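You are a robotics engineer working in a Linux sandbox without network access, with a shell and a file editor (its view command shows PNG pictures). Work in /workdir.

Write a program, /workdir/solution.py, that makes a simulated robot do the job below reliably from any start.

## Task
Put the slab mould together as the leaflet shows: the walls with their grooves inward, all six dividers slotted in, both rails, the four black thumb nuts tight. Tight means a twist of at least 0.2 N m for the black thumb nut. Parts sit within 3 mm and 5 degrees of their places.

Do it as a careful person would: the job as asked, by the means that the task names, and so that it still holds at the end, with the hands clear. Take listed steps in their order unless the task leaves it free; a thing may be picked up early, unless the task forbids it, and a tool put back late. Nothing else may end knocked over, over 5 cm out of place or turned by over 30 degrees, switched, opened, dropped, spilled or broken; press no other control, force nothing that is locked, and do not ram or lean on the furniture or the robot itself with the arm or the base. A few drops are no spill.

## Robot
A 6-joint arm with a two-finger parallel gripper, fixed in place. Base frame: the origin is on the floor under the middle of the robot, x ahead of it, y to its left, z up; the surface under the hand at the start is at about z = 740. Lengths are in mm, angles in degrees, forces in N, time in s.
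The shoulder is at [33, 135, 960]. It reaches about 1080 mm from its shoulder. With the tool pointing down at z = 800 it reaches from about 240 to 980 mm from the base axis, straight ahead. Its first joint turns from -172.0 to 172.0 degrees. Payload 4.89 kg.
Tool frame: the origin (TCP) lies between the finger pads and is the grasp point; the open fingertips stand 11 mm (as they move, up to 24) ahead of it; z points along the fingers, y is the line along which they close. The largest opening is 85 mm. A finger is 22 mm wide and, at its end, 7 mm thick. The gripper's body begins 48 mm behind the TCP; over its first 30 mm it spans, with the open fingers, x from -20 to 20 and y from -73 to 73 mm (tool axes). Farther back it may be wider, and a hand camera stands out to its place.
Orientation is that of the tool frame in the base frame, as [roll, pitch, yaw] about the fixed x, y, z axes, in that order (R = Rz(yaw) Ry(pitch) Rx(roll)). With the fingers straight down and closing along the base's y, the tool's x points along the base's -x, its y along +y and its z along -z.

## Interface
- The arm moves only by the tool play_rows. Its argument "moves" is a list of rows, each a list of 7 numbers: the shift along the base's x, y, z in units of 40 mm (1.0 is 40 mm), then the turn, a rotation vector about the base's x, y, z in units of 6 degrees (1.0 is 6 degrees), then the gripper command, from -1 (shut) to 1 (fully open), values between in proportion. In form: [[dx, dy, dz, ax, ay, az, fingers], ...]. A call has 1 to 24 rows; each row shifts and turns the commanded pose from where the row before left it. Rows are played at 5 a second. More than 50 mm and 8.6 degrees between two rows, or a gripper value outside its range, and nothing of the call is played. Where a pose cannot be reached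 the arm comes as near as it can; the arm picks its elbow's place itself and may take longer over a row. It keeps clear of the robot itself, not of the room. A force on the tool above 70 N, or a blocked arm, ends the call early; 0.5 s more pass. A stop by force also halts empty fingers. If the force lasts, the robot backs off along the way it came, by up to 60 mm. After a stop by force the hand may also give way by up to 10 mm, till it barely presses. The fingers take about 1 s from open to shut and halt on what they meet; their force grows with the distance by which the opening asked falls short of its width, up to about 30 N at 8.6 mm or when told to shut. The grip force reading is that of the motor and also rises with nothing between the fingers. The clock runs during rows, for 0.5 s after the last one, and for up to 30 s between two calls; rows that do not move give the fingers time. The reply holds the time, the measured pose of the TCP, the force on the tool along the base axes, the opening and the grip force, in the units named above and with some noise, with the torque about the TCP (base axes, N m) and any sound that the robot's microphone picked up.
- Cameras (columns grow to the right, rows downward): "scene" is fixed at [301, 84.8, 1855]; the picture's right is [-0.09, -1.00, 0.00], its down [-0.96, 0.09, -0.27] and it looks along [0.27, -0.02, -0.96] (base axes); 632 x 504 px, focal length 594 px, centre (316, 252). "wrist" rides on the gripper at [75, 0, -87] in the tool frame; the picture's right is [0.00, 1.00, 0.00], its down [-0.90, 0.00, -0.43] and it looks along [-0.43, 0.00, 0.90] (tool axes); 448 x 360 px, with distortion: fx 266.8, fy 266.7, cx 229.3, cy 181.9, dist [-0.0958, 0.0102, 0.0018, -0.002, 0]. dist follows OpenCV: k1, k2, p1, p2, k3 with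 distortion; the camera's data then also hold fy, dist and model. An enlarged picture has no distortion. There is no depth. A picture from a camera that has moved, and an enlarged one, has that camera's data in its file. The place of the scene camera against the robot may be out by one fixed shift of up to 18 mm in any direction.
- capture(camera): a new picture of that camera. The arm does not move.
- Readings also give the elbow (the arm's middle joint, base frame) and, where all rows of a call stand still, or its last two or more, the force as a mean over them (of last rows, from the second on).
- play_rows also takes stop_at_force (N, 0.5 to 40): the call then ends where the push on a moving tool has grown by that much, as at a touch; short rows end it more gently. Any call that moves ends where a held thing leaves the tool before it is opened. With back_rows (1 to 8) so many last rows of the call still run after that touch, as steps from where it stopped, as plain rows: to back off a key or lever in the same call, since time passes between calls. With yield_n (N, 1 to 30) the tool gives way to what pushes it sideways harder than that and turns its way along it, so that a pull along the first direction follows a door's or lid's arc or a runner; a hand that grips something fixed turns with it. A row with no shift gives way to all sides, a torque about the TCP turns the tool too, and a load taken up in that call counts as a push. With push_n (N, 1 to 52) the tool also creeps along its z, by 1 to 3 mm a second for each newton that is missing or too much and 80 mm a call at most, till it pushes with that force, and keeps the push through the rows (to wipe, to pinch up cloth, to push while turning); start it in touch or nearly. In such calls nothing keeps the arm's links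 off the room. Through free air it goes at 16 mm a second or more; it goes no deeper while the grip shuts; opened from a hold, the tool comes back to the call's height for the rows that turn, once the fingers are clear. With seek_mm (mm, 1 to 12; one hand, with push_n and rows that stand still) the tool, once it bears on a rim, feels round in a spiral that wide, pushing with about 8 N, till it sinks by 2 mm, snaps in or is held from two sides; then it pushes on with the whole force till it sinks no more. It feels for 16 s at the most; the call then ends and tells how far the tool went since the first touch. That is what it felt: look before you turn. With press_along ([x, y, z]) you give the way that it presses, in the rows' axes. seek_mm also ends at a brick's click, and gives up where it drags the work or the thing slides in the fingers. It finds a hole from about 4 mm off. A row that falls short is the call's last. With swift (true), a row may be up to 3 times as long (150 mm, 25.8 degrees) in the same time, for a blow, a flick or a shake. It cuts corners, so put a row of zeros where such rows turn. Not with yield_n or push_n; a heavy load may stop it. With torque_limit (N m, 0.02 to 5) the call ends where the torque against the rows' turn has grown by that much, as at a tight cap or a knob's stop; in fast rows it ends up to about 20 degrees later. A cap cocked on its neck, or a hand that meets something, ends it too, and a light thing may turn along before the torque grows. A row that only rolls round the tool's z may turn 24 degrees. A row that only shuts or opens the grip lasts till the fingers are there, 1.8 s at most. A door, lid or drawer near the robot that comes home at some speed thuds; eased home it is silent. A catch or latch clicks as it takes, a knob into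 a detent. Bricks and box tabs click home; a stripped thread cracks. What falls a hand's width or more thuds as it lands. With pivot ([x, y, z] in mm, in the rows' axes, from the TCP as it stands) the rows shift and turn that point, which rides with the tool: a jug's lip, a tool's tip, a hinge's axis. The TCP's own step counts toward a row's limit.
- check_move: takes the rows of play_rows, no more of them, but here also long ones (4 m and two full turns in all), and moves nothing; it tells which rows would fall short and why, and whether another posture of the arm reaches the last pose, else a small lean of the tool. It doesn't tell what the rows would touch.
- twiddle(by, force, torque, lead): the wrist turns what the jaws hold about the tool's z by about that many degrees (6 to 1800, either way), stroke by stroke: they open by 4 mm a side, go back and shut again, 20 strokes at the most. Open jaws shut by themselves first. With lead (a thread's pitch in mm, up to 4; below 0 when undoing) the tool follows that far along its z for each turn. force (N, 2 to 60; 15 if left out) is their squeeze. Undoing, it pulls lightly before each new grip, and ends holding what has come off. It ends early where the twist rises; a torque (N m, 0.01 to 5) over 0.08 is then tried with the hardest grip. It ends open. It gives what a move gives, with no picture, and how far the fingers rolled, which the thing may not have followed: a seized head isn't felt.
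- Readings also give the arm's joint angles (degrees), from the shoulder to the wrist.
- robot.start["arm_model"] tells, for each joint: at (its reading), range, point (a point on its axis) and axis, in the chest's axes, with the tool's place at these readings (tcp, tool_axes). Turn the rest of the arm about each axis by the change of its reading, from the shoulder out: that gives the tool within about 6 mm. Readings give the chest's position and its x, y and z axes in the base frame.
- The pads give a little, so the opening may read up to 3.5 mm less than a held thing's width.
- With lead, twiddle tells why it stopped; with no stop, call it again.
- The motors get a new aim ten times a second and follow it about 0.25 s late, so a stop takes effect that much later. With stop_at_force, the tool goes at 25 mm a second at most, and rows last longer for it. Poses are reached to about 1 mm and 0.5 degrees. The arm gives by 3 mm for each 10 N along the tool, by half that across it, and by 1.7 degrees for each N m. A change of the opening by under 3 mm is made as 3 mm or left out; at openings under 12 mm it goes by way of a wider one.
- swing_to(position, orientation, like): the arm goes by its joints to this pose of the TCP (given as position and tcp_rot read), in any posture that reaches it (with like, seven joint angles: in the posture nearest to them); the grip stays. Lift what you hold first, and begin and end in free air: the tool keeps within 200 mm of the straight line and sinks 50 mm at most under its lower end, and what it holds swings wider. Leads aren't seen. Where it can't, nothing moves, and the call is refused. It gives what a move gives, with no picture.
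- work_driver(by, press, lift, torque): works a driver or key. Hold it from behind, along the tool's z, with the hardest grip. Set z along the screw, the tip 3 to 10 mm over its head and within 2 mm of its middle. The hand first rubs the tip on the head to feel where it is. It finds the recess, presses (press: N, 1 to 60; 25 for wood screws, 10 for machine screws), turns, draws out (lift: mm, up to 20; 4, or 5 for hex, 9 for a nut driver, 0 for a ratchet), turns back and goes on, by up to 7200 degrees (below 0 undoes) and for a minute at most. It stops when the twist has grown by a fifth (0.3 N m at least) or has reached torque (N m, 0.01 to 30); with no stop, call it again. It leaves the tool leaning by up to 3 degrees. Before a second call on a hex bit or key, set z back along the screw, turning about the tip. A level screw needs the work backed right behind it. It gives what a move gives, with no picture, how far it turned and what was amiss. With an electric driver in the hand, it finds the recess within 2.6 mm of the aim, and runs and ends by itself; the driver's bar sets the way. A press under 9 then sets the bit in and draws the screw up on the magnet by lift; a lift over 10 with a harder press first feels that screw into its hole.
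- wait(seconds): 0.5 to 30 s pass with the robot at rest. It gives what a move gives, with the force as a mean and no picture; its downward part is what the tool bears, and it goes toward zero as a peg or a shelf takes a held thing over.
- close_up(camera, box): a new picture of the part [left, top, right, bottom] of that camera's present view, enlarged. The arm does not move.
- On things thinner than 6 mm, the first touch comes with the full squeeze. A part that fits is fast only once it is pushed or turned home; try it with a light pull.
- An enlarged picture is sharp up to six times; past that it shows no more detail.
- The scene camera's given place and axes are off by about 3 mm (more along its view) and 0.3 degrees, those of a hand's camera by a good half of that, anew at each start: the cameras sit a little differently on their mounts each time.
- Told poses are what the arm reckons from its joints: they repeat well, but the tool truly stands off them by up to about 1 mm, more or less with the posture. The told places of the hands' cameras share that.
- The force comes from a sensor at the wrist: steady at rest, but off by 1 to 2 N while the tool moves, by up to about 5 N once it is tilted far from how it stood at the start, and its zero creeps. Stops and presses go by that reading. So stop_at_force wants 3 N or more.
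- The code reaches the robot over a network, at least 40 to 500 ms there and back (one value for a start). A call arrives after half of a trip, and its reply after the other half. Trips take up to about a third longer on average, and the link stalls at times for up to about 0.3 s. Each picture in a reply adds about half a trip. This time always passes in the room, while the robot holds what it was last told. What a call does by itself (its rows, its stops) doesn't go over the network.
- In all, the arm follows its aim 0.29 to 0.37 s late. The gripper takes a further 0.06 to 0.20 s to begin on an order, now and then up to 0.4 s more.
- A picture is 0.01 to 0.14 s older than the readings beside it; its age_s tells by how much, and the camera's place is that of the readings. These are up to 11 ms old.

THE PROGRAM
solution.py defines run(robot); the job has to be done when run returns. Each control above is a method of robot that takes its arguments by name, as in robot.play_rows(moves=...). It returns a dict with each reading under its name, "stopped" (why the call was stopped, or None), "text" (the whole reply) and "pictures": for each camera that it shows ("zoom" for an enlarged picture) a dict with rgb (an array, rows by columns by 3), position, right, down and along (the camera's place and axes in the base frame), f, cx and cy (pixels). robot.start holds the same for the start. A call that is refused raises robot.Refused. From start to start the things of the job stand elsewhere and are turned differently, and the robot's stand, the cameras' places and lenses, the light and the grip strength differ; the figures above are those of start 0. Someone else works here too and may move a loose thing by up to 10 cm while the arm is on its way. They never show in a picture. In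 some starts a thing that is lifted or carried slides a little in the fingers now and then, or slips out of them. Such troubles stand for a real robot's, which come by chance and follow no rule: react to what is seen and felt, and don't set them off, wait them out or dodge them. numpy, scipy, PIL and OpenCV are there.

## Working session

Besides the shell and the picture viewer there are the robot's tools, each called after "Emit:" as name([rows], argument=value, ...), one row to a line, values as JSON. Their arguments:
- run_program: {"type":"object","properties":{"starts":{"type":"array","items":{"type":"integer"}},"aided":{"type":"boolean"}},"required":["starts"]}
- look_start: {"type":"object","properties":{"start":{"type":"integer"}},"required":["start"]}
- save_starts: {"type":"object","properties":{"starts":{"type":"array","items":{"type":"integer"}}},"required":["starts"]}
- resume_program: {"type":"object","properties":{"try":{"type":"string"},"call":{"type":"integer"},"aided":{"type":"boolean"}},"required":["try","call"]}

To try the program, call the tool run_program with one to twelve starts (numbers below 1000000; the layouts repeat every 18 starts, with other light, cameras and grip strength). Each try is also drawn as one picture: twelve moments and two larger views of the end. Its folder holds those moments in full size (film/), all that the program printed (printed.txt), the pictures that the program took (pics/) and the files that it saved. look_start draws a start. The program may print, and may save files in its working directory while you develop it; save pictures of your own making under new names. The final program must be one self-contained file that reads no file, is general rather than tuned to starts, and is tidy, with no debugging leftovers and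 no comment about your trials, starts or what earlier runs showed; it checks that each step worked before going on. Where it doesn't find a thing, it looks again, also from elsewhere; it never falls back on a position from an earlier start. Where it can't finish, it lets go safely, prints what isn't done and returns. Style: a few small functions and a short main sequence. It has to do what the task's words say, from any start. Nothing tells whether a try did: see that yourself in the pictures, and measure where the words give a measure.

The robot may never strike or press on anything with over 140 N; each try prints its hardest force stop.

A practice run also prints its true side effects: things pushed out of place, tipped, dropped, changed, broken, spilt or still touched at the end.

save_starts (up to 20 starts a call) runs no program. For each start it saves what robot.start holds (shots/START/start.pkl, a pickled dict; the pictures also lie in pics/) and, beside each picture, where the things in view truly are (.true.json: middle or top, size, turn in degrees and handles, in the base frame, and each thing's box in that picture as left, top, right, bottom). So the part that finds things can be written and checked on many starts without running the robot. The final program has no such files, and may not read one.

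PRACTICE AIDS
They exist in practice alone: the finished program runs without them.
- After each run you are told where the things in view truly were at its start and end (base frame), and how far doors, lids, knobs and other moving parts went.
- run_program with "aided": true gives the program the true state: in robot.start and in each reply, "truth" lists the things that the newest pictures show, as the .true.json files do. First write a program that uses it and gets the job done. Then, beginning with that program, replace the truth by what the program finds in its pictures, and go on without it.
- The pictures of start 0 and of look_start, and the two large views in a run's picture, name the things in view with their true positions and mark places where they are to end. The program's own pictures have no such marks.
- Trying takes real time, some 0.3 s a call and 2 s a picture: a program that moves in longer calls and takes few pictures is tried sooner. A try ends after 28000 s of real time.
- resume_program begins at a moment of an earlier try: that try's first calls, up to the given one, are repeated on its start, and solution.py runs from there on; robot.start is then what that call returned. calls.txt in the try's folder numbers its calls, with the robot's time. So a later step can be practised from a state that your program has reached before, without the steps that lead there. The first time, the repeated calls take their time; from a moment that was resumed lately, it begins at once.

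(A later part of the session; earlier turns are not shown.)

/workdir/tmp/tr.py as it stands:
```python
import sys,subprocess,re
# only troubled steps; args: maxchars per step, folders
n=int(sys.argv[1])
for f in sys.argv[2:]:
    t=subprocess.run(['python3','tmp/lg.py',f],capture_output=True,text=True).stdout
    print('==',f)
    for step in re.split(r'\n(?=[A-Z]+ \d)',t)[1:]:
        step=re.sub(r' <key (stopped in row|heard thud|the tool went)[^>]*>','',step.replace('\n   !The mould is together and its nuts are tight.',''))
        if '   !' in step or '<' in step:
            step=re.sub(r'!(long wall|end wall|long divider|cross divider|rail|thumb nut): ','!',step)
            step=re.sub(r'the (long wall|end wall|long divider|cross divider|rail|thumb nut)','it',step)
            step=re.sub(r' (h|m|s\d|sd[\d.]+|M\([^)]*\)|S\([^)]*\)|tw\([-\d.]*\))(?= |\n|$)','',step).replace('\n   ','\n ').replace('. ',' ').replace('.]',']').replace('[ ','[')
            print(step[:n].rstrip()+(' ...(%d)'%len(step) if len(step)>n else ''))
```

Emit:
run_program(starts=[144,145,146,147,149,153,155,156,157,158,159,161], aided=true)

```text
start 144: the program ran to its end; ended at 2975 s after 1144 calls; force stops 0; side effects: none; picture: runs/031_start144/film.png
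truly, at the start (base frame, mm): slab mould base middle [625.0, 45.0, 784.0], turned 91.0 degrees; long wall middle [472.0, 322.0, 762.0], turned -90.0 degrees; end wall middle [741.0, -273.0, 762.0], turned -69.0 degrees; long divider middle [614.0, -294.0, 769.0], turned -103.0 degrees; clamp rail middle [711.0, 315.0, 756.0], turned -75.0 degrees; long wall middle [587.0, 364.0, 762.0], turned 83.0 degrees; end wall middle [910.0, -232.0, 762.0], turned -50.0 degrees; long divider middle [648.0, -301.0, 769.0], turned -103.0 degrees; clamp rail middle [763.0, 329.0, 756.0], turned -75.0 degrees; cross divider middle [482.0, -264.0, 769.0], turned -103.0 degrees; cross divider middle [515.0, -271.0, 769.0], turned -103.0 degrees; cross divider middle [548.0, -279.0, 769.0], turned -103.0 degrees; cross divider middle [581.0, -286.0, 769.0], turned -103.0 degrees; black thumb nut middle [849.0, 459.0, 748.0], turned -30.0 degrees; black thumb nut middle [813.0, 533.0, 748.0], turned 155.0 degrees; black thumb nut middle [845.0, 287.0, 748.0], turned 120.0 degrees
truly, at the end (base frame, mm): slab mould base middle [623.0, 46.0, 784.0], turned 91.0 degrees; long wall middle [532.0, 44.0, 782.0], turned 91.0 degrees; end wall middle [623.0, 161.0, 782.0], turned 1.0 degrees; long divider middle [596.0, 45.0, 782.0], turned -90.0 degrees; clamp rail middle [622.0, 161.0, 809.0], turned 1.0 degrees; long wall middle [714.0, 47.0, 782.0], turned -90.0 degrees; end wall middle [624.0, -71.0, 782.0], turned -179.0 degrees; long divider middle [650.0, 45.0, 782.0], turned -90.0 degrees; clamp rail middle [625.0, -70.0, 809.0], turned 1.0 degrees; cross divider middle [624.0, -21.0, 782.0], turned 0.0 degrees; cross divider middle [623.0, 111.0, 782.0], turned 0.0 degrees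; cross divider middle [623.0, 67.0, 782.0], turned 0.0 degrees; cross divider middle [624.0, 23.0, 782.0], turned 0.0 degrees; black thumb nut middle [531.0, -72.0, 822.0], turned 116.0 degrees; black thumb nut middle [715.0, 163.0, 822.0], turned -31.0 degrees; black thumb nut middle [718.0, -69.0, 822.0], turned 55.0 degrees
The mould is together and its nuts are tight.

start 145: the program ran to its end; ended at 2622 s after 1092 calls; force stops 0; side effects: none; picture: runs/031_start145/film.png
truly, at the start (base frame, mm): slab mould base middle [602.0, -30.0, 784.0], turned -87.0 degrees; long wall middle [411.0, 308.0, 762.0], turned 62.0 degrees; end wall middle [772.0, -288.0, 762.0], turned -81.0 degrees; long divider middle [655.0, -320.0, 769.0], turned -89.0 degrees; clamp rail middle [681.0, 280.0, 756.0], turned -78.0 degrees; long wall middle [569.0, 300.0, 762.0], turned 91.0 degrees; end wall middle [878.0, -322.0, 762.0], turned -80.0 degrees; long divider middle [689.0, -320.0, 769.0], turned -89.0 degrees; clamp rail middle [734.0, 291.0, 756.0], turned -78.0 degrees; cross divider middle [519.0, -322.0, 769.0], turned -89.0 degrees; cross divider middle [553.0, -321.0, 769.0], turned -89.0 degrees; cross divider middle [587.0, -321.0, 769.0], turned -89.0 degrees; cross divider middle [621.0, -321.0, 769.0], turned -89.0 degrees; black thumb nut middle [774.0, 492.0, 748.0], turned 95.0 degrees; black thumb nut middle [830.0, 270.0, 748.0], turned -161.0 degrees; black thumb nut middle [783.0, 55.0, 748.0], turned -3.0 degrees
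truly, at the end (base frame, mm): slab mould base middle [601.0, -30.0, 784.0], turned -87.0 degrees; long wall middle [692.0, -25.0, 782.0], turned -87.0 degrees; end wall middle [595.0, 86.0, 782.0], turned 4.0 degrees; long divider middle [575.0, -31.0, 782.0], turned -87.0 degrees; clamp rail middle [594.0, 86.0, 809.0], turned -177.0 degrees; long wall middle [510.0, -35.0, 782.0], turned 93.0 degrees; end wall middle [608.0, -145.0, 782.0], turned -177.0 degrees; long divider middle [629.0, -27.0, 782.0], turned -87.0 degrees; clamp rail middle [608.0, -146.0, 809.0], turned -177.0 degrees; cross divider middle [606.0, -95.0, 782.0], turned 4.0 degrees; cross divider middle [598.0, 37.0, 782.0], turned 4.0 degrees; cross divider middle [603.0, -51.0, 782.0], turned 4.0 degrees; cross divider middle [601.0, -7.0, 782.0], turned 4.0 degrees; black thumb nut middle [687.0, 91.0, 822.0], turned 22.0 degrees; black thumb nut middle [500.0, 80.0, 822.0], turned 161.0 degrees; black thumb nut middle [701.0, -140.0, 822.0], turned -73.0 degrees
The mould is together and its nuts are tight.

start 146: the program crashed; ended at 2740 s after 1153 calls; force stops 0; side effects: none; picture: runs/031_start146/film.png
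truly, at the start (base frame, mm): slab mould base middle [439.0, -231.0, 784.0], turned -98.0 degrees; long wall middle [537.0, 133.0, 762.0], turned 85.0 degrees; end wall middle [834.0, -536.0, 762.0], turned 53.0 degrees; long divider middle [706.0, -603.0, 769.0], turned -97.0 degrees; clamp rail middle [668.0, 73.0, 756.0], turned -78.0 degrees; long wall middle [601.0, 96.0, 762.0], turned 89.0 degrees; end wall middle [679.0, -387.0, 762.0], turned -25.0 degrees; long divider middle [740.0, -607.0, 769.0], turned -97.0 degrees; clamp rail middle [721.0, 85.0, 756.0], turned -78.0 degrees; cross divider middle [571.0, -588.0, 769.0], turned -97.0 degrees; cross divider middle [605.0, -591.0, 769.0], turned -97.0 degrees; cross divider middle [638.0, -595.0, 769.0], turned -97.0 degrees; cross divider middle [672.0, -599.0, 769.0], turned -97.0 degrees; black thumb nut middle [944.0, 39.0, 748.0], turned 35.0 degrees; black thumb nut middle [652.0, -130.0, 748.0], turned 99.0 degrees; black thumb nut middle [752.0, -309.0, 748.0], turned -80.0 degrees
truly, at the end (base frame, mm): slab mould base middle [438.0, -230.0, 784.0], turned -99.0 degrees; long wall middle [529.0, -243.0, 782.0], turned -98.0 degrees; end wall middle [422.0, -345.0, 782.0], turned 171.0 degrees; long divider middle [412.0, -227.0, 782.0], turned -98.0 degrees; clamp rail middle [455.0, -116.0, 809.0], turned -9.0 degrees; long wall middle [348.0, -216.0, 782.0], turned 82.0 degrees; end wall middle [456.0, -114.0, 782.0], turned -9.0 degrees; long divider middle [466.0, -232.0, 782.0], turned -98.0 degrees; clamp rail middle [421.0, -345.0, 809.0], turned -8.0 degrees; cross divider middle [442.0, -208.0, 782.0], turned -5.0 degrees; cross divider middle [436.0, -252.0, 782.0], turned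 -5.0 degrees; cross divider middle [449.0, -165.0, 782.0], turned -5.0 degrees; cross divider middle [429.0, -295.0, 782.0], turned -5.0 degrees; black thumb nut middle [944.0, 39.0, 748.0], turned 35.0 degrees; black thumb nut middle [513.0, -359.0, 822.0], turned 57.0 degrees; black thumb nut middle [328.0, -331.0, 822.0], turned -150.0 degrees
Traceback (most recent call last):
  File "solution.py", line 1452, in run
    job.complete(*step)
    ~~~~~~~~~~~~^^^^^^^
  File "solution.py", line 1429, in complete
    self.retrieve(wary=attempt % 6 > 2)
    ~~~~~~~~~~~~~^^^^^^^^^^^^^^^^^^^^^^
  File "solution.py", line 1296, in retrieve
    T = self.hunt(shape, near)
  File "solution.py", line 1531, in hunt
    T=_hunt(self,shape,near); return T
  File "solution.py", line 1100, in hunt
    T = guess(shape, shots(wide), middle[:3, 3], radius)
  File "solution.py", line 751, in guess
    seeds, found = spots.reshape(-1, 3)[np.argsort(-votes.ravel())], []
                                                    ^^^^^^^^^^^
AttributeError: 'int' object has no attribute 'ravel'

start 147: the program ran to its end; ended at 3109 s after 1242 calls; force stops 0; side effects: none; picture: runs/031_start147/film.png
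truly, at the start (base frame, mm): slab mould base middle [480.0, -217.0, 784.0], turned 144.0 degrees; long wall middle [702.0, -23.0, 762.0], turned -170.0 degrees; end wall middle [668.0, -431.0, 762.0], turned -144.0 degrees; long divider middle [394.0, -534.0, 769.0], turned -134.0 degrees; clamp rail middle [933.0, -83.0, 756.0], turned -138.0 degrees; long wall middle [882.0, -39.0, 762.0], turned 44.0 degrees; end wall middle [607.0, -757.0, 762.0], turned 114.0 degrees; long divider middle [418.0, -557.0, 769.0], turned -134.0 degrees; clamp rail middle [969.0, -123.0, 756.0], turned -138.0 degrees; cross divider middle [296.0, -440.0, 769.0], turned -134.0 degrees; cross divider middle [320.0, -463.0, 769.0], turned -134.0 degrees; cross divider middle [345.0, -487.0, 769.0], turned -134.0 degrees; cross divider middle [369.0, -510.0, 769.0], turned -134.0 degrees; black thumb nut middle [877.0, -271.0, 748.0], turned -180.0 degrees; black thumb nut middle [810.0, -232.0, 748.0], turned -137.0 degrees; black thumb nut middle [954.0, -229.0, 748.0], turned 88.0 degrees
truly, at the end (base frame, mm): slab mould base middle [479.0, -216.0, 784.0], turned 144.0 degrees; long wall middle [533.0, -142.0, 782.0], turned -36.0 degrees; end wall middle [573.0, -285.0, 782.0], turned -127.0 degrees; long divider middle [496.0, -194.0, 782.0], turned -37.0 degrees; clamp rail middle [572.0, -285.0, 809.0], turned 53.0 degrees; long wall middle [425.0, -289.0, 782.0], turned 143.0 degrees; end wall middle [386.0, -147.0, 782.0], turned 53.0 degrees; long divider middle [464.0, -237.0, 782.0], turned 144.0 degrees; clamp rail middle [385.0, -148.0, 809.0], turned 54.0 degrees; cross divider middle [497.0, -229.0, 782.0], turned -127.0 degrees; cross divider middle [462.0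, -202.0, 782.0], turned -127.0 degrees; cross divider middle [533.0, -254.0, 782.0], turned -127.0 degrees; cross divider middle [427.0, -177.0, 782.0], turned -127.0 degrees; black thumb nut middle [628.0, -209.0, 822.0], turned 158.0 degrees; black thumb nut middle [330.0, -222.0, 822.0], turned 16.0 degrees; black thumb nut middle [441.0, -72.0, 822.0], turned -78.0 degrees
The mould is together and its nuts are tight.

start 149: the program ran to its end; ended at 2758 s after 1075 calls; force stops 0; side effects: none; picture: runs/031_start149/film.png
truly, at the start (base frame, mm): slab mould base middle [649.0, -155.0, 784.0], turned -174.0 degrees; long wall middle [403.0, 28.0, 762.0], turned -109.0 degrees; end wall middle [769.0, -421.0, 762.0], turned -92.0 degrees; long divider middle [649.0, -460.0, 769.0], turned -105.0 degrees; clamp rail middle [683.0, 141.0, 756.0], turned -85.0 degrees; long wall middle [606.0, 171.0, 762.0], turned 89.0 degrees; end wall middle [892.0, -501.0, 762.0], turned -14.0 degrees; long divider middle [682.0, -469.0, 769.0], turned -105.0 degrees; clamp rail middle [737.0, 146.0, 756.0], turned -85.0 degrees; cross divider middle [518.0, -425.0, 769.0], turned -105.0 degrees; cross divider middle [550.0, -433.0, 769.0], turned -105.0 degrees; cross divider middle [583.0, -442.0, 769.0], turned -105.0 degrees; cross divider middle [616.0, -451.0, 769.0], turned -105.0 degrees; black thumb nut middle [752.0, 373.0, 748.0], turned -121.0 degrees; black thumb nut middle [835.0, 131.0, 748.0], turned -172.0 degrees; black thumb nut middle [505.0, 21.0, 748.0], turned 146.0 degrees
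truly, at the end (base frame, mm): slab mould base middle [648.0, -154.0, 784.0], turned -174.0 degrees; long wall middle [640.0, -64.0, 782.0], turned 6.0 degrees; end wall middle [764.0, -142.0, 782.0], turned -84.0 degrees; long divider middle [645.0, -127.0, 782.0], turned 6.0 degrees; clamp rail middle [763.0, -143.0, 809.0], turned -84.0 degrees; long wall middle [657.0, -244.0, 782.0], turned -174.0 degrees; end wall middle [533.0, -166.0, 782.0], turned 95.0 degrees; long divider middle [652.0, -181.0, 782.0], turned 6.0 degrees; clamp rail middle [533.0, -166.0, 809.0], turned -84.0 degrees; cross divider middle [583.0, -161.0, 782.0], turned 98.0 degrees; cross divider middle [627.0, -156.0, 782.0], turned -83.0 degrees; cross divider middle [671.0, -152.0, 782.0], turned -83.0 degrees; cross divider middle [714.0, -148.0, 782.0], turned -83.0 degrees; black thumb nut middle [773.0, -236.0, 822.0], turned 97.0 degrees; black thumb nut middle [523.0, -73.0, 822.0], turned 136.0 degrees; black thumb nut middle [542.0, -259.0, 822.0], turned 108.0 degrees
The mould is together and its nuts are tight.

start 153: the program ran to its end; ended at 2787 s after 1166 calls; force stops 0; side effects: none; picture: runs/031_start153/film.png
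truly, at the start (base frame, mm): slab mould base middle [537.0, -104.0, 784.0], turned -91.0 degrees; long wall middle [355.0, 279.0, 762.0], turned -127.0 degrees; end wall middle [674.0, -416.0, 762.0], turned -104.0 degrees; long divider middle [528.0, -404.0, 769.0], turned -108.0 degrees; clamp rail middle [620.0, 166.0, 756.0], turned -90.0 degrees; long wall middle [530.0, 225.0, 762.0], turned 103.0 degrees; end wall middle [830.0, -409.0, 762.0], turned -163.0 degrees; long divider middle [560.0, -415.0, 769.0], turned -108.0 degrees; clamp rail middle [674.0, 166.0, 756.0], turned -90.0 degrees; cross divider middle [399.0, -361.0, 769.0], turned -108.0 degrees; cross divider middle [431.0, -371.0, 769.0], turned -108.0 degrees; cross divider middle [464.0, -382.0, 769.0], turned -108.0 degrees; cross divider middle [496.0, -393.0, 769.0], turned -108.0 degrees; black thumb nut middle [863.0, 287.0, 748.0], turned -70.0 degrees; black thumb nut middle [627.0, 400.0, 748.0], turned -51.0 degrees; black thumb nut middle [790.0, 204.0, 748.0], turned 153.0 degrees
truly, at the end (base frame, mm): slab mould base middle [532.0, -105.0, 784.0], turned -94.0 degrees; long wall middle [623.0, -112.0, 782.0], turned -94.0 degrees; end wall middle [541.0, 10.0, 782.0], turned -4.0 degrees; long divider middle [506.0, -104.0, 782.0], turned -94.0 degrees; clamp rail middle [620.0, 166.0, 756.0], turned -90.0 degrees; long wall middle [441.0, -100.0, 782.0], turned 86.0 degrees; end wall middle [524.0, -222.0, 782.0], turned 176.0 degrees; long divider middle [560.0, -108.0, 782.0], turned -94.0 degrees; clamp rail middle [674.0, 166.0, 756.0], turned -90.0 degrees; cross divider middle [400.0, -361.0, 769.0], turned -109.0 degrees; cross divider middle [535.0, -85.0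, 782.0], turned -5.0 degrees; cross divider middle [507.0, -305.0, 742.0], turned -21.0 degrees; cross divider middle [495.0, -400.0, 769.0], turned -108.0 degrees; black thumb nut middle [863.0, 287.0, 748.0], turned -70.0 degrees; black thumb nut middle [627.0, 400.0, 748.0], turned -51.0 degrees; black thumb nut middle [790.0, 204.0, 748.0], turned 153.0 degrees
Stopped: the cross divider will not go into its place. Not in place: cross divider, cross divider, cross divider, rail, rail, thumb nut, thumb nut, thumb nut, thumb nut.

start 155: the program ran to its end; ended at 2166 s after 991 calls; force stops 0; side effects: none; picture: runs/031_start155/film.png
truly, at the start (base frame, mm): slab mould base middle [619.0, 144.0, 784.0], turned -179.0 degrees; long wall middle [416.0, 471.0, 762.0], turned -39.0 degrees; end wall middle [790.0, -137.0, 762.0], turned -92.0 degrees; long divider middle [627.0, -135.0, 769.0], turned -85.0 degrees; clamp rail middle [648.0, 475.0, 756.0], turned -78.0 degrees; long wall middle [577.0, 501.0, 762.0], turned 90.0 degrees; end wall middle [936.0, -144.0, 762.0], turned -25.0 degrees; long divider middle [660.0, -132.0, 769.0], turned -85.0 degrees; clamp rail middle [701.0, 486.0, 756.0], turned -78.0 degrees; cross divider middle [491.0, -148.0, 769.0], turned -85.0 degrees; cross divider middle [525.0, -145.0, 769.0], turned -85.0 degrees; cross divider middle [559.0, -141.0, 769.0], turned -85.0 degrees; cross divider middle [593.0, -138.0, 769.0], turned -85.0 degrees; black thumb nut middle [808.0, 575.0, 748.0], turned 69.0 degrees; black thumb nut middle [680.0, 319.0, 748.0], turned 70.0 degrees; black thumb nut middle [618.0, 312.0, 748.0], turned -9.0 degrees
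truly, at the end (base frame, mm): slab mould base middle [617.0, 144.0, 784.0], turned -179.0 degrees; long wall middle [619.0, 53.0, 782.0], turned -178.0 degrees; end wall middle [733.0, 146.0, 782.0], turned -89.0 degrees; long divider middle [618.0, 171.0, 782.0], turned 1.0 degrees; clamp rail middle [733.0, 147.0, 809.0], turned 91.0 degrees; long wall middle [614.0, 235.0, 782.0], turned 1.0 degrees; end wall middle [500.0, 142.0, 782.0], turned 91.0 degrees; long divider middle [618.0, 117.0, 782.0], turned -179.0 degrees; clamp rail middle [501.0, 141.0, 809.0], turned 91.0 degrees; cross divider middle [551.0, 144.0, 782.0], turned 90.0 degrees; cross divider middle [684.0, 146.0, 782.0], turned 91.0 degrees; cross divider middle [595.0, 144.0, 782.0], turned -89.0 degrees; cross divider middle [640.0, 144.0, 782.0], turned -89.0 degrees; black thumb nut middle [736.0, 53.0, 822.0], turned -145.0 degrees; black thumb nut middle [499.0, 235.0, 822.0], turned -21.0 degrees; black thumb nut middle [731.0, 240.0, 822.0], turned -103.0 degrees
The mould is together and its nuts are tight.

start 156: the program ran to its end; ended at 2791 s after 1165 calls; force stops 0; side effects: none; picture: runs/031_start156/film.png
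truly, at the start (base frame, mm): slab mould base middle [620.0, -81.0, 784.0], turned -6.0 degrees; long wall middle [470.0, 286.0, 762.0], turned -107.0 degrees; end wall middle [772.0, -374.0, 762.0], turned -70.0 degrees; long divider middle [653.0, -350.0, 769.0], turned -73.0 degrees; clamp rail middle [716.0, 250.0, 756.0], turned -90.0 degrees; long wall middle [600.0, 213.0, 762.0], turned -86.0 degrees; end wall middle [886.0, -381.0, 762.0], turned 71.0 degrees; long divider middle [685.0, -340.0, 769.0], turned -73.0 degrees; clamp rail middle [770.0, 250.0, 756.0], turned -90.0 degrees; cross divider middle [522.0, -389.0, 769.0], turned -73.0 degrees; cross divider middle [555.0, -379.0, 769.0], turned -73.0 degrees; cross divider middle [588.0, -369.0, 769.0], turned -73.0 degrees; cross divider middle [620.0, -360.0, 769.0], turned -73.0 degrees; black thumb nut middle [724.0, 85.0, 748.0], turned 26.0 degrees; black thumb nut middle [793.0, 425.0, 748.0], turned 72.0 degrees; black thumb nut middle [673.0, 411.0, 748.0], turned -6.0 degrees
truly, at the end (base frame, mm): slab mould base middle [619.0, -80.0, 784.0], turned -5.0 degrees; long wall middle [628.0, 10.0, 782.0], turned 174.0 degrees; end wall middle [504.0, -69.0, 782.0], turned 85.0 degrees; long divider middle [621.0, -53.0, 782.0], turned -5.0 degrees; clamp rail middle [504.0, -70.0, 809.0], turned 84.0 degrees; long wall middle [610.0, -171.0, 782.0], turned -5.0 degrees; end wall middle [734.0, -91.0, 782.0], turned -95.0 degrees; long divider middle [616.0, -107.0, 782.0], turned -5.0 degrees; clamp rail middle [735.0, -92.0, 809.0], turned 85.0 degrees; cross divider middle [684.0, -87.0, 782.0], turned -95.0 degrees; cross divider middle [553.0, -75.0, 782.0], turned -95.0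 degrees; cross divider middle [641.0, -82.0, 782.0], turned -95.0 degrees; cross divider middle [597.0, -78.0, 782.0], turned -95.0 degrees; black thumb nut middle [743.0, 2.0, 822.0], turned -71.0 degrees; black thumb nut middle [512.0, 24.0, 822.0], turned 18.0 degrees; black thumb nut middle [726.0, -185.0, 822.0], turned -111.0 degrees
The mould is together and its nuts are tight.

start 157: the program ran to its end; ended at 3860 s after 1509 calls; force stops 0; side effects: none; picture: runs/031_start157/film.png
truly, at the start (base frame, mm): slab mould base middle [590.0, -15.0, 784.0], turned -173.0 degrees; long wall middle [496.0, 290.0, 762.0], turned -72.0 degrees; end wall middle [754.0, -258.0, 762.0], turned -78.0 degrees; long divider middle [652.0, -333.0, 769.0], turned -101.0 degrees; clamp rail middle [667.0, 322.0, 756.0], turned -97.0 degrees; long wall middle [586.0, 347.0, 762.0], turned 91.0 degrees; end wall middle [872.0, -351.0, 762.0], turned -44.0 degrees; long divider middle [685.0, -339.0, 769.0], turned -101.0 degrees; clamp rail middle [720.0, 315.0, 756.0], turned -97.0 degrees; cross divider middle [518.0, -306.0, 769.0], turned -101.0 degrees; cross divider middle [552.0, -313.0, 769.0], turned -101.0 degrees; cross divider middle [585.0, -319.0, 769.0], turned -101.0 degrees; cross divider middle [618.0, -326.0, 769.0], turned -101.0 degrees; black thumb nut middle [754.0, 158.0, 748.0], turned 34.0 degrees; black thumb nut middle [836.0, 207.0, 748.0], turned -36.0 degrees; black thumb nut middle [869.0, 271.0, 748.0], turned -135.0 degrees
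truly, at the end (base frame, mm): slab mould base middle [588.0, -13.0, 784.0], turned -173.0 degrees; long wall middle [578.0, 78.0, 782.0], turned -173.0 degrees; end wall middle [704.0, 1.0, 782.0], turned -84.0 degrees; long divider middle [587.0, 14.0, 782.0], turned 7.0 degrees; clamp rail middle [703.0, 1.0, 809.0], turned 97.0 degrees; long wall middle [599.0, -103.0, 782.0], turned -173.0 degrees; long divider middle [593.0, -40.0, 782.0], turned 7.0 degrees; clamp rail middle [473.0, -26.0, 809.0], turned 97.0 degrees; cross divider middle [611.0, -11.0, 782.0], turned -84.0 degrees; cross divider middle [568.0, -16.0, 782.0], turned -84.0 degrees; cross divider middle [655.0, -5.0, 782.0], turned -84.0 degrees; cross divider middle [524.0, -21.0, 782.0], turned -84.0 degrees; black thumb nut middle [693.0, 94.0, 822.0], turned 5.0 degrees; black thumb nut middle [462.0, 67.0, 822.0], turned -174.0 degrees; black thumb nut middle [714.0, -92.0, 822.0], turned 169.0 degrees; black thumb nut middle [484.0, -119.0, 822.0], turned 112.0 degrees
The mould is together and its nuts are tight.

start 158: the program ran to its end; ended at 2867 s after 1019 calls; force stops 0; side effects: none; picture: runs/031_start158/film.png
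truly, at the start (base frame, mm): slab mould base middle [597.0, -174.0, 784.0], turned -88.0 degrees; long wall middle [405.0, 119.0, 762.0], turned 130.0 degrees; end wall middle [775.0, -213.0, 762.0], turned 95.0 degrees; long divider middle [642.0, -480.0, 769.0], turned -56.0 degrees; clamp rail middle [636.0, 105.0, 756.0], turned -83.0 degrees; long wall middle [557.0, 183.0, 762.0], turned 92.0 degrees; end wall middle [857.0, -489.0, 762.0], turned 25.0 degrees; long divider middle [671.0, -462.0, 769.0], turned -56.0 degrees; clamp rail middle [690.0, 112.0, 756.0], turned -83.0 degrees; cross divider middle [529.0, -556.0, 769.0], turned -56.0 degrees; cross divider middle [557.0, -537.0, 769.0], turned -56.0 degrees; cross divider middle [586.0, -518.0, 769.0], turned -56.0 degrees; cross divider middle [614.0, -499.0, 769.0], turned -56.0 degrees; black thumb nut middle [772.0, -79.0, 748.0], turned 121.0 degrees; black thumb nut middle [789.0, 49.0, 748.0], turned -94.0 degrees; black thumb nut middle [552.0, 6.0, 748.0], turned -5.0 degrees
truly, at the end (base frame, mm): slab mould base middle [595.0, -174.0, 784.0], turned -88.0 degrees; long wall middle [504.0, -177.0, 782.0], turned 92.0 degrees; end wall middle [591.0, -58.0, 782.0], turned 2.0 degrees; long divider middle [621.0, -174.0, 782.0], turned -88.0 degrees; clamp rail middle [592.0, -58.0, 809.0], turned 2.0 degrees; long wall middle [685.0, -170.0, 782.0], turned -88.0 degrees; end wall middle [598.0, -290.0, 782.0], turned -178.0 degrees; long divider middle [567.0, -174.0, 782.0], turned -88.0 degrees; clamp rail middle [598.0, -290.0, 809.0], turned 2.0 degrees; cross divider middle [597.0, -240.0, 782.0], turned 1.0 degrees; cross divider middle [593.0, -108.0, 782.0], turned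 1.0 degrees; cross divider middle [595.0, -196.0, 782.0], turned 1.0 degrees; cross divider middle [594.0, -152.0, 782.0], turned 1.0 degrees; black thumb nut middle [498.0, -61.0, 822.0], turned 87.0 degrees; black thumb nut middle [505.0, -293.0, 822.0], turned -162.0 degrees; black thumb nut middle [692.0, -287.0, 822.0], turned -2.0 degrees
The mould is together and its nuts are tight.

start 159: the program ran to its end; ended at 2394 s after 1097 calls; force stops 0; side effects: none; picture: runs/031_start159/film.png
truly, at the start (base frame, mm): slab mould base middle [514.0, -182.0, 784.0], turned -179.0 degrees; long wall middle [520.0, 100.0, 762.0], turned 123.0 degrees; end wall middle [818.0, -430.0, 762.0], turned 94.0 degrees; long divider middle [605.0, -545.0, 769.0], turned -102.0 degrees; clamp rail middle [717.0, 117.0, 756.0], turned -89.0 degrees; long wall middle [658.0, 115.0, 762.0], turned 88.0 degrees; end wall middle [754.0, -143.0, 762.0], turned -63.0 degrees; long divider middle [638.0, -552.0, 769.0], turned -102.0 degrees; clamp rail middle [771.0, 118.0, 756.0], turned -89.0 degrees; cross divider middle [472.0, -516.0, 769.0], turned -102.0 degrees; cross divider middle [505.0, -523.0, 769.0], turned -102.0 degrees; cross divider middle [538.0, -531.0, 769.0], turned -102.0 degrees; cross divider middle [572.0, -538.0, 769.0], turned -102.0 degrees; black thumb nut middle [964.0, 134.0, 748.0], turned -163.0 degrees; black thumb nut middle [854.0, 65.0, 748.0], turned 173.0 degrees; black thumb nut middle [910.0, 51.0, 748.0], turned -141.0 degrees
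truly, at the end (base frame, mm): slab mould base middle [513.0, -180.0, 784.0], turned 180.0 degrees; long wall middle [513.0, -89.0, 782.0], turned 0.0 degrees; end wall middle [397.0, -179.0, 782.0], turned 90.0 degrees; long divider middle [514.0, -153.0, 782.0], turned 0.0 degrees; clamp rail middle [629.0, -180.0, 809.0], turned -90.0 degrees; long wall middle [513.0, -270.0, 782.0], turned 180.0 degrees; end wall middle [630.0, -180.0, 782.0], turned -90.0 degrees; long divider middle [513.0, -206.0, 782.0], turned 0.0 degrees; clamp rail middle [398.0, -180.0, 809.0], turned -90.0 degrees; cross divider middle [535.0, -180.0, 782.0], turned -91.0 degrees; cross divider middle [491.0, -179.0, 782.0], turned -91.0 degrees; cross divider middle [579.0, -180.0, 782.0], turned -91.0 degrees; cross divider middle [447.0, -179.0, 782.0], turned -91.0 degrees; black thumb nut middle [629.0, -273.0, 822.0], turned -40.0 degrees; black thumb nut middle [397.0, -273.0, 822.0], turned -56.0 degrees; black thumb nut middle [630.0, -86.0, 822.0], turned -10.0 degrees
The mould is together and its nuts are tight.

start 161: the program ran to its end; ended at 2609 s after 1204 calls; force stops 0; side effects: none; picture: runs/031_start161/film.png
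truly, at the start (base frame, mm): slab mould base middle [600.0, -397.0, 784.0], turned -147.0 degrees; long wall middle [519.0, -171.0, 762.0], turned 56.0 degrees; end wall middle [455.0, -661.0, 762.0], turned -136.0 degrees; long divider middle [366.0, -601.0, 769.0], turned -139.0 degrees; clamp rail middle [842.0, -170.0, 756.0], turned -136.0 degrees; long wall middle [1070.0, -255.0, 762.0], turned 128.0 degrees; end wall middle [505.0, -723.0, 762.0], turned -126.0 degrees; long divider middle [389.0, -627.0, 769.0], turned -139.0 degrees; clamp rail middle [879.0, -209.0, 756.0], turned -136.0 degrees; cross divider middle [277.0, -498.0, 769.0], turned -139.0 degrees; cross divider middle [300.0, -524.0, 769.0], turned -139.0 degrees; cross divider middle [322.0, -549.0, 769.0], turned -139.0 degrees; cross divider middle [344.0, -575.0, 769.0], turned -139.0 degrees; black thumb nut middle [764.0, -117.0, 748.0], turned 163.0 degrees; black thumb nut middle [797.0, -75.0, 748.0], turned 0.0 degrees; black thumb nut middle [669.0, -123.0, 748.0], turned -38.0 degrees
truly, at the end (base frame, mm): slab mould base middle [601.0, -396.0, 784.0], turned -146.0 degrees; long wall middle [551.0, -321.0, 782.0], turned 34.0 degrees; end wall middle [697.0, -332.0, 782.0], turned -56.0 degrees; long divider middle [586.0, -375.0, 782.0], turned 34.0 degrees; clamp rail middle [698.0, -332.0, 809.0], turned 124.0 degrees; long wall middle [651.0, -472.0, 782.0], turned -146.0 degrees; long divider middle [616.0, -419.0, 782.0], turned 34.0 degrees; cross divider middle [546.0, -434.0, 782.0], turned -56.0 degrees; cross divider middle [656.0, -360.0, 782.0], turned -56.0 degrees; cross divider middle [583.0, -409.0, 782.0], turned -56.0 degrees; cross divider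 middle [619.0, -385.0, 782.0], turned -56.0 degrees; black thumb nut middle [750.0, -410.0, 822.0], turned -52.0 degrees; black thumb nut middle [646.0, -254.0, 822.0], turned -82.0 degrees; slab mould leaflet middle [832.0, -534.0, 873.0], turned -135.0 degrees; rail rest middle [861.0, -190.0, 746.0], turned -136.0 degrees
The mould is together and its nuts are tight.
```

```bash
cd /workdir; ls runs/031_start146 | grep -v jpg; grep -E "seen|^step" runs/031_start146/log.txt | sed -n 1,200p | grep -E "step|divider|end wall" | cut -c1-80 | awk '/step cross/{c++} c<=1' | tail -22; python3 tmp/tr.py 2500 runs/031_start153 runs/031_start146 | cut -c1-330
```

```text
calls.txt
film
film.png
log.txt
pics
printed.txt
solution.py
step long wall 112.4
step long wall 215.3
step end wall 283.4
step end wall 366.0
step long divider 446.2
  seen end wall [-115.19    0.04   45.  ] -89.84 0.85
  seen end wall [117.38   0.63  45.  ] 90.06 0.9
step long divider 530.0
  seen end wall [-115.15    0.07   45.  ] -89.81 0.92
  seen end wall [117.32   0.65  45.  ] 90.07 0.95
  seen long divider [  1.44 -26.73  44.  ] 0.16 0.82
  seen end wall [-115.15    0.12   45.  ] -89.83 0.92
  seen end wall [117.41   0.62  45.  ] 90.05 0.94
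  seen long divider [  1.47 -26.63  44.  ] 0.15 0.81
  seen end wall [-115.15    0.16   45.  ] -89.86 0.87
  seen end wall [117.48   0.68  45.  ] 90.05 0.95
  seen long divider [  1.41 -26.66  43.99] 0.18 0.8
step cross divider 1183.2
  seen end wall [-117.51    0.25   45.  ] -90.02 0.99
  seen end wall [116.98   0.82  45.  ] 89.96 0.69
  seen long divider [  1.21 -26.67  43.99] 0.17 0.78
  seen long divider [-2.21 27.92 44.  ] -179.82 0.85
== runs/031_start153
LW 216 w24.0 <rim [-0.2 0.8 48.5] [0.4, -0.3, -2.0]> <seek [-5.9 -2.7 -0.8] [0.9, -6.3, 0.4]> z-0.8 p0.5
EW 298 w16.0 <DROP [595 -282 905] [172 73 145]>
 !injected <hunt 0 [600.8 -406.5 762.7] 1 1.49 [2, 1, 1, 1] True> <truth [([601, -406, 762], 0, [296, 86, 2])]> g(r2.9,c5.8,w16,T,t8) L0.87 g(r1.9,c5.5,w16,T,t4) w16.0 z0.2 p0.9
EW 464 w16.0 <rim [-0.5 0.4 42.2] [0.3, 0.1, -1.0]> <seek [-2.1 -1.1 -0.3] [1.4, 3.3, 7.3]> z-0.3 p0.8
CD 784 w4.0 <DROP [549 -134 905] [27 19 145]>
 !injected <hunt 0 [507.5 -305.2 741.9] 89 7.32 [1, 1, 1, 1] True> <truth [([507, -305, 742], 90, [200, -12, -18])]> g(r0,c25.4,w44,F,t1)
 !the fingers met something <hunt 0 [507.3 -305.4 741.4] 91 10.96 [2, 1, 2, 1] True> <truth [([507, -305, 742], 90, [200, -12, -18])]> g(r0,c31.8,w44,F,t1)
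 !the fingers met something <hunt 0 [507.3 -305 741.6] 89 9.07 [2, 1, 2, 1] True> <truth [([507, -305, 742], 90, [200, -12, -18])]> g(r0,c31.8,w44,F,t1)
 !the fingers met something <hunt 0 [507.3 -305.1 741.9] 89 11.83 [2, 1, 2, 1] True> <truth [([507, -305, 742], 90, [200, -12, -18])]> g(r0,c33.4,w44,F,t1)
 !the fingers met something <hunt 0 [507.5 -305.3 741.9] 89 9.99 [2, 1, 2, 1] True> <truth [([507, -305, 742], 90, [200, -12, -18])]> g(r0,c37.4,w44,F,t1)
 !the fingers met something <hunt 0 [507.4 -305.3 741.9] 90 10.64 [2, 1, 2, 1] True> <truth [([507, -305, 742], 90, [200, -12, -18])]> g(r0,c37.5,w44,F,t1)
 !the fingers met something <hunt 0 [507.4 -305.4 741.6] 89 10.63 [2, 1, 2, 1] True> <truth [([507, -305, 742], 90, [200, -12, -18])]> g(r0,c41.2,w44,F,t1)
 !the fingers met something <hunt 0 [507.6 -305.4 741.5] 89 10.63 [2, 1, 2, 1] True> <truth [([507, -305, 742], 90, [200, -12, -18])]> g(r0,c41.3,w44,F,t1)
 !the fingers met something <hunt 0 [507.4 -305.3 741.7] 88 10.95 [2, 1, 2, 1] True> <truth [([507, -305, 742], 90, [200, -12, -18])]> g(r0,c45,w44,F,t2)
 !the fingers met something <hunt 0 [507.3 -305.4 741.9] 89 10.84 [2, 1, 2, 1] True> <truth [([507, -305, 742], 90, [200, -12, -18])]> g(r0,c47.2,w44,F,t1)
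 !the fingers met something <hunt 0 [507.4 -305.4 741.6] 89 11.17 [2, 1, 2, 1] True> <truth [([507, -305, 742], 90, [200, -12, -18])]> g(r0,c47.3,w44,F,t1)
 !the fingers met something <hunt 0 [507.4 -305.5 741.9] 89 8.92 [2, 1, 2, 1] True> <truth [([507, -305, 742], 90, [200, -12, -18])]> g(r0,c51.6,w44,F,t1)
 !the fingers met something <hunt 0 [507.5 -305.5 741.9] 90 11.27 [2, 1, 2, 1] True> <truth [([507, -305, 742], 90, [200, -12, -18])]> g(r0,c52.8,w44,F,t0)
 !the fingers met something <hunt 0 [507.3 -305.2 741.7] 89 11.05 [2, 1, 2, 1] True> <truth [([507, -305, 742], 90, [200, -12, -18])]> g(r0,c55.1,w44,F,t1)
 !the fingers met something <hunt 0 [507.2 -305.3 742.1] 89 10.68 [1, 1, 2, 1] True> <truth [([507, -305, 742], 90, [200, -12, -18])]> g(r0,c56.9,w44,F,t1)
 !the fingers met something <hunt 0 [507.4 -305.4 742 ] 88 8.97 [2, 1, 2, 1] True> <truth [([507, -305, 742], 90, [200, -12, -18])]> g(r0,c ...(4679)
== runs/031_start146
LD 530 w4.0 <DROP [484 -327 905] [88 59 145]>
 !injected <hunt 0 [549.9 -426.6 741.8] 89 14.46 [2, 2, 2, 2] True> <truth [([551, -421, 742], 90, [172, 138, -18])]> g(r3.7,c1.8,w44,F,t1) w44.0 <toppled 4.0> <down 0 23.2 [-0.3 0.1 3.5] [522 119 760]> <lean [4.8 0.1 -0.2 0 -0 -0 ] 0.87> <lean [4.3 0.1 -0.3 0.1 -0 -0 ] 0.94> w4.0 <DROP [520 123 906] [-363 30 147]>
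 !injected <hunt 0 [518.9 127.5 761.4] 0 6.39 [1, 2, 1, 2] True> <truth [([520, 125, 762], 0, [-364, 30, 3])]> g(r24.9,c-3.4,w4,F,t0) w4.0 <DROP [519 125 939] [-364 29 180]>
 !injected <hunt 0 [536.8 129.7 741.4] 89 15.48 [2, 2, 2, 2] True> <truth [([537, 131, 742], 90, [-373, 46, -17])]> g(r3.3,c2.2,w44,F,t1) w44.0 <toppled 4.0> <down 0 23.2 [0.7 -0.3 3.3] [522 119 761]> w4.0 <DROP [426 -260 905] [30 -8 145]>
 !injected <hunt 0 [437 -231.2 803.9] 12 3.18 [2, 1, 2, 1] True> <truth [([438, -227, 805], 12, [-5, -1, 45])]> g(r5.9,c-2.2,w4,F,t12) w4.0 <down 0 4.6 [0.1 0.4 0 ] [522 120 783]> w4.0 <rim [-0 1.2 19.5] [0.1, 2.1, 2.9]> <seek [0.1 1.2 -1.8] [-0.6, -2.7, 0.9] it sank and bears again, or is h> z-1.9! p-0
TN 2387
 !a thumb nut is missing <hunt 0 [225.5 -103.3 746 ] 77 0.32 [1, 1, 1] True> <hunt 0 [229.4 -69.4 752.9] 82 0.34 [1, 1, 1] True> <hunt 1 [223.9 78.4 751.6] 111 0.15 [1, 1] True> <hunt 1 [243 42.7 769.3] 65 0.3 [1, 1] False> <hunt 2 [380.8 -231.1 782.5] 60 0.26 [1, 1, 1, 1] True> <hunt 2 [448.6 -187.3 780.5] 17 0.21 [1, 1, 1, 1] 
 !the fingers met something <truth []>
```

```bash
cd /workdir && grep -vE "^  (seen|held|settle|mould|grip|closed|lower|press|loose|sides)" runs/031_start146/log.txt | sed -n '1,4p' | cut -c1-150; tail -16 runs/031_start146/log.txt | cut -c1-150; grep -c MISSING runs/02[78]*/log.txt runs/031*/log.txt | grep -v ":0"; ls runs/031_start146/pics | head -60 | tr '\n' ' '
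```

```text
fix [ 0.52  0.91 -2.55  0.08  0.09 -0.03 -1.01  0.   -0.    0.02 -0.05  0.02] [0.18 0.14 0.14 0.21 0.24 0.29]
  MISSING 1 thumb nut
step long wall 112.4
step long wall 215.3
  twiddle [  0.7  -0.4   2.9   0.6  -0.3 149.7] None 1050.0 7
  twiddle [ 0.7 -0.5  1.  -0.2 -0.  10.5] the twist at the wrist rose to the torque asked for 190.0 4
  press True -0.0
step thumb nut 2387.7
thumb nut: a thumb nut is missing
  hunt 0 [ 225.5 -103.3  746. ] 77 0.32 [1, 1, 1] True
  hunt 0 [229.4 -69.4 752.9] 82 0.34 [1, 1, 1] True
  hunt 1 [223.9  78.4 751.6] 111 0.15 [1, 1] True
  hunt 1 [243.   42.7 769.3] 65 0.3 [1, 1] False
  hunt 2 [ 380.8 -231.1  782.5] 60 0.26 [1, 1, 1, 1] True
  hunt 2 [ 448.6 -187.3  780.5] 17 0.21 [1, 1, 1, 1] True
  hunt 3 [944.9  44.9 747.1] 93 0.83 [1] True
  truth [([944, 39, 748], 0, [-342, 461, -11])]
  grip 0.0 55.5 25.0 False 0 [-17.  -2.  -6.]
thumb nut: the fingers met something
  truth []
runs/028_start146/log.txt:1
runs/031_start146/log.txt:1
runs/031_start156/log.txt:1
000_scene.json 000_scene.png 000_wrist.json 000_wrist.png 003_zoom.json 003_zoom.png 006_zoom.json 006_zoom.png 008_zoom.json 008_zoom.png 011_zoom.json 011_zoom.png 013_zoom.json 013_zoom.png 016_zoom.json 016_zoom.png 018_zoom.json 018_zoom.png 021_zoom.json 021_zoom.png 023_zoom.json 023_zoom.png 026_zoom.json 026_zoom.png 028_zoom.json 028_zoom.png 032_zoom.json 032_zoom.png 035_zoom.json 035_zoom.png 037_zoom.json 037_zoom.png 040_zoom.json 040_zoom.png 042_zoom.json 042_zoom.png 045_zoom.json 045_zoom.png 047_zoom.json 047_zoom.png 050_zoom.json 050_zoom.png 053_zoom.json 053_zoom.png 054_zoom.json 054_zoom.png 055_zoom.json 055_zoom.png 056_zoom.json 056_zoom.png 059_zoom.json 059_zoom.png 060_zoom.json 060_zoom.png 061_zoom.json 061_zoom.png 062_zoom.json 062_zoom.png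 065_zoom.json 065_zoom.png 
```

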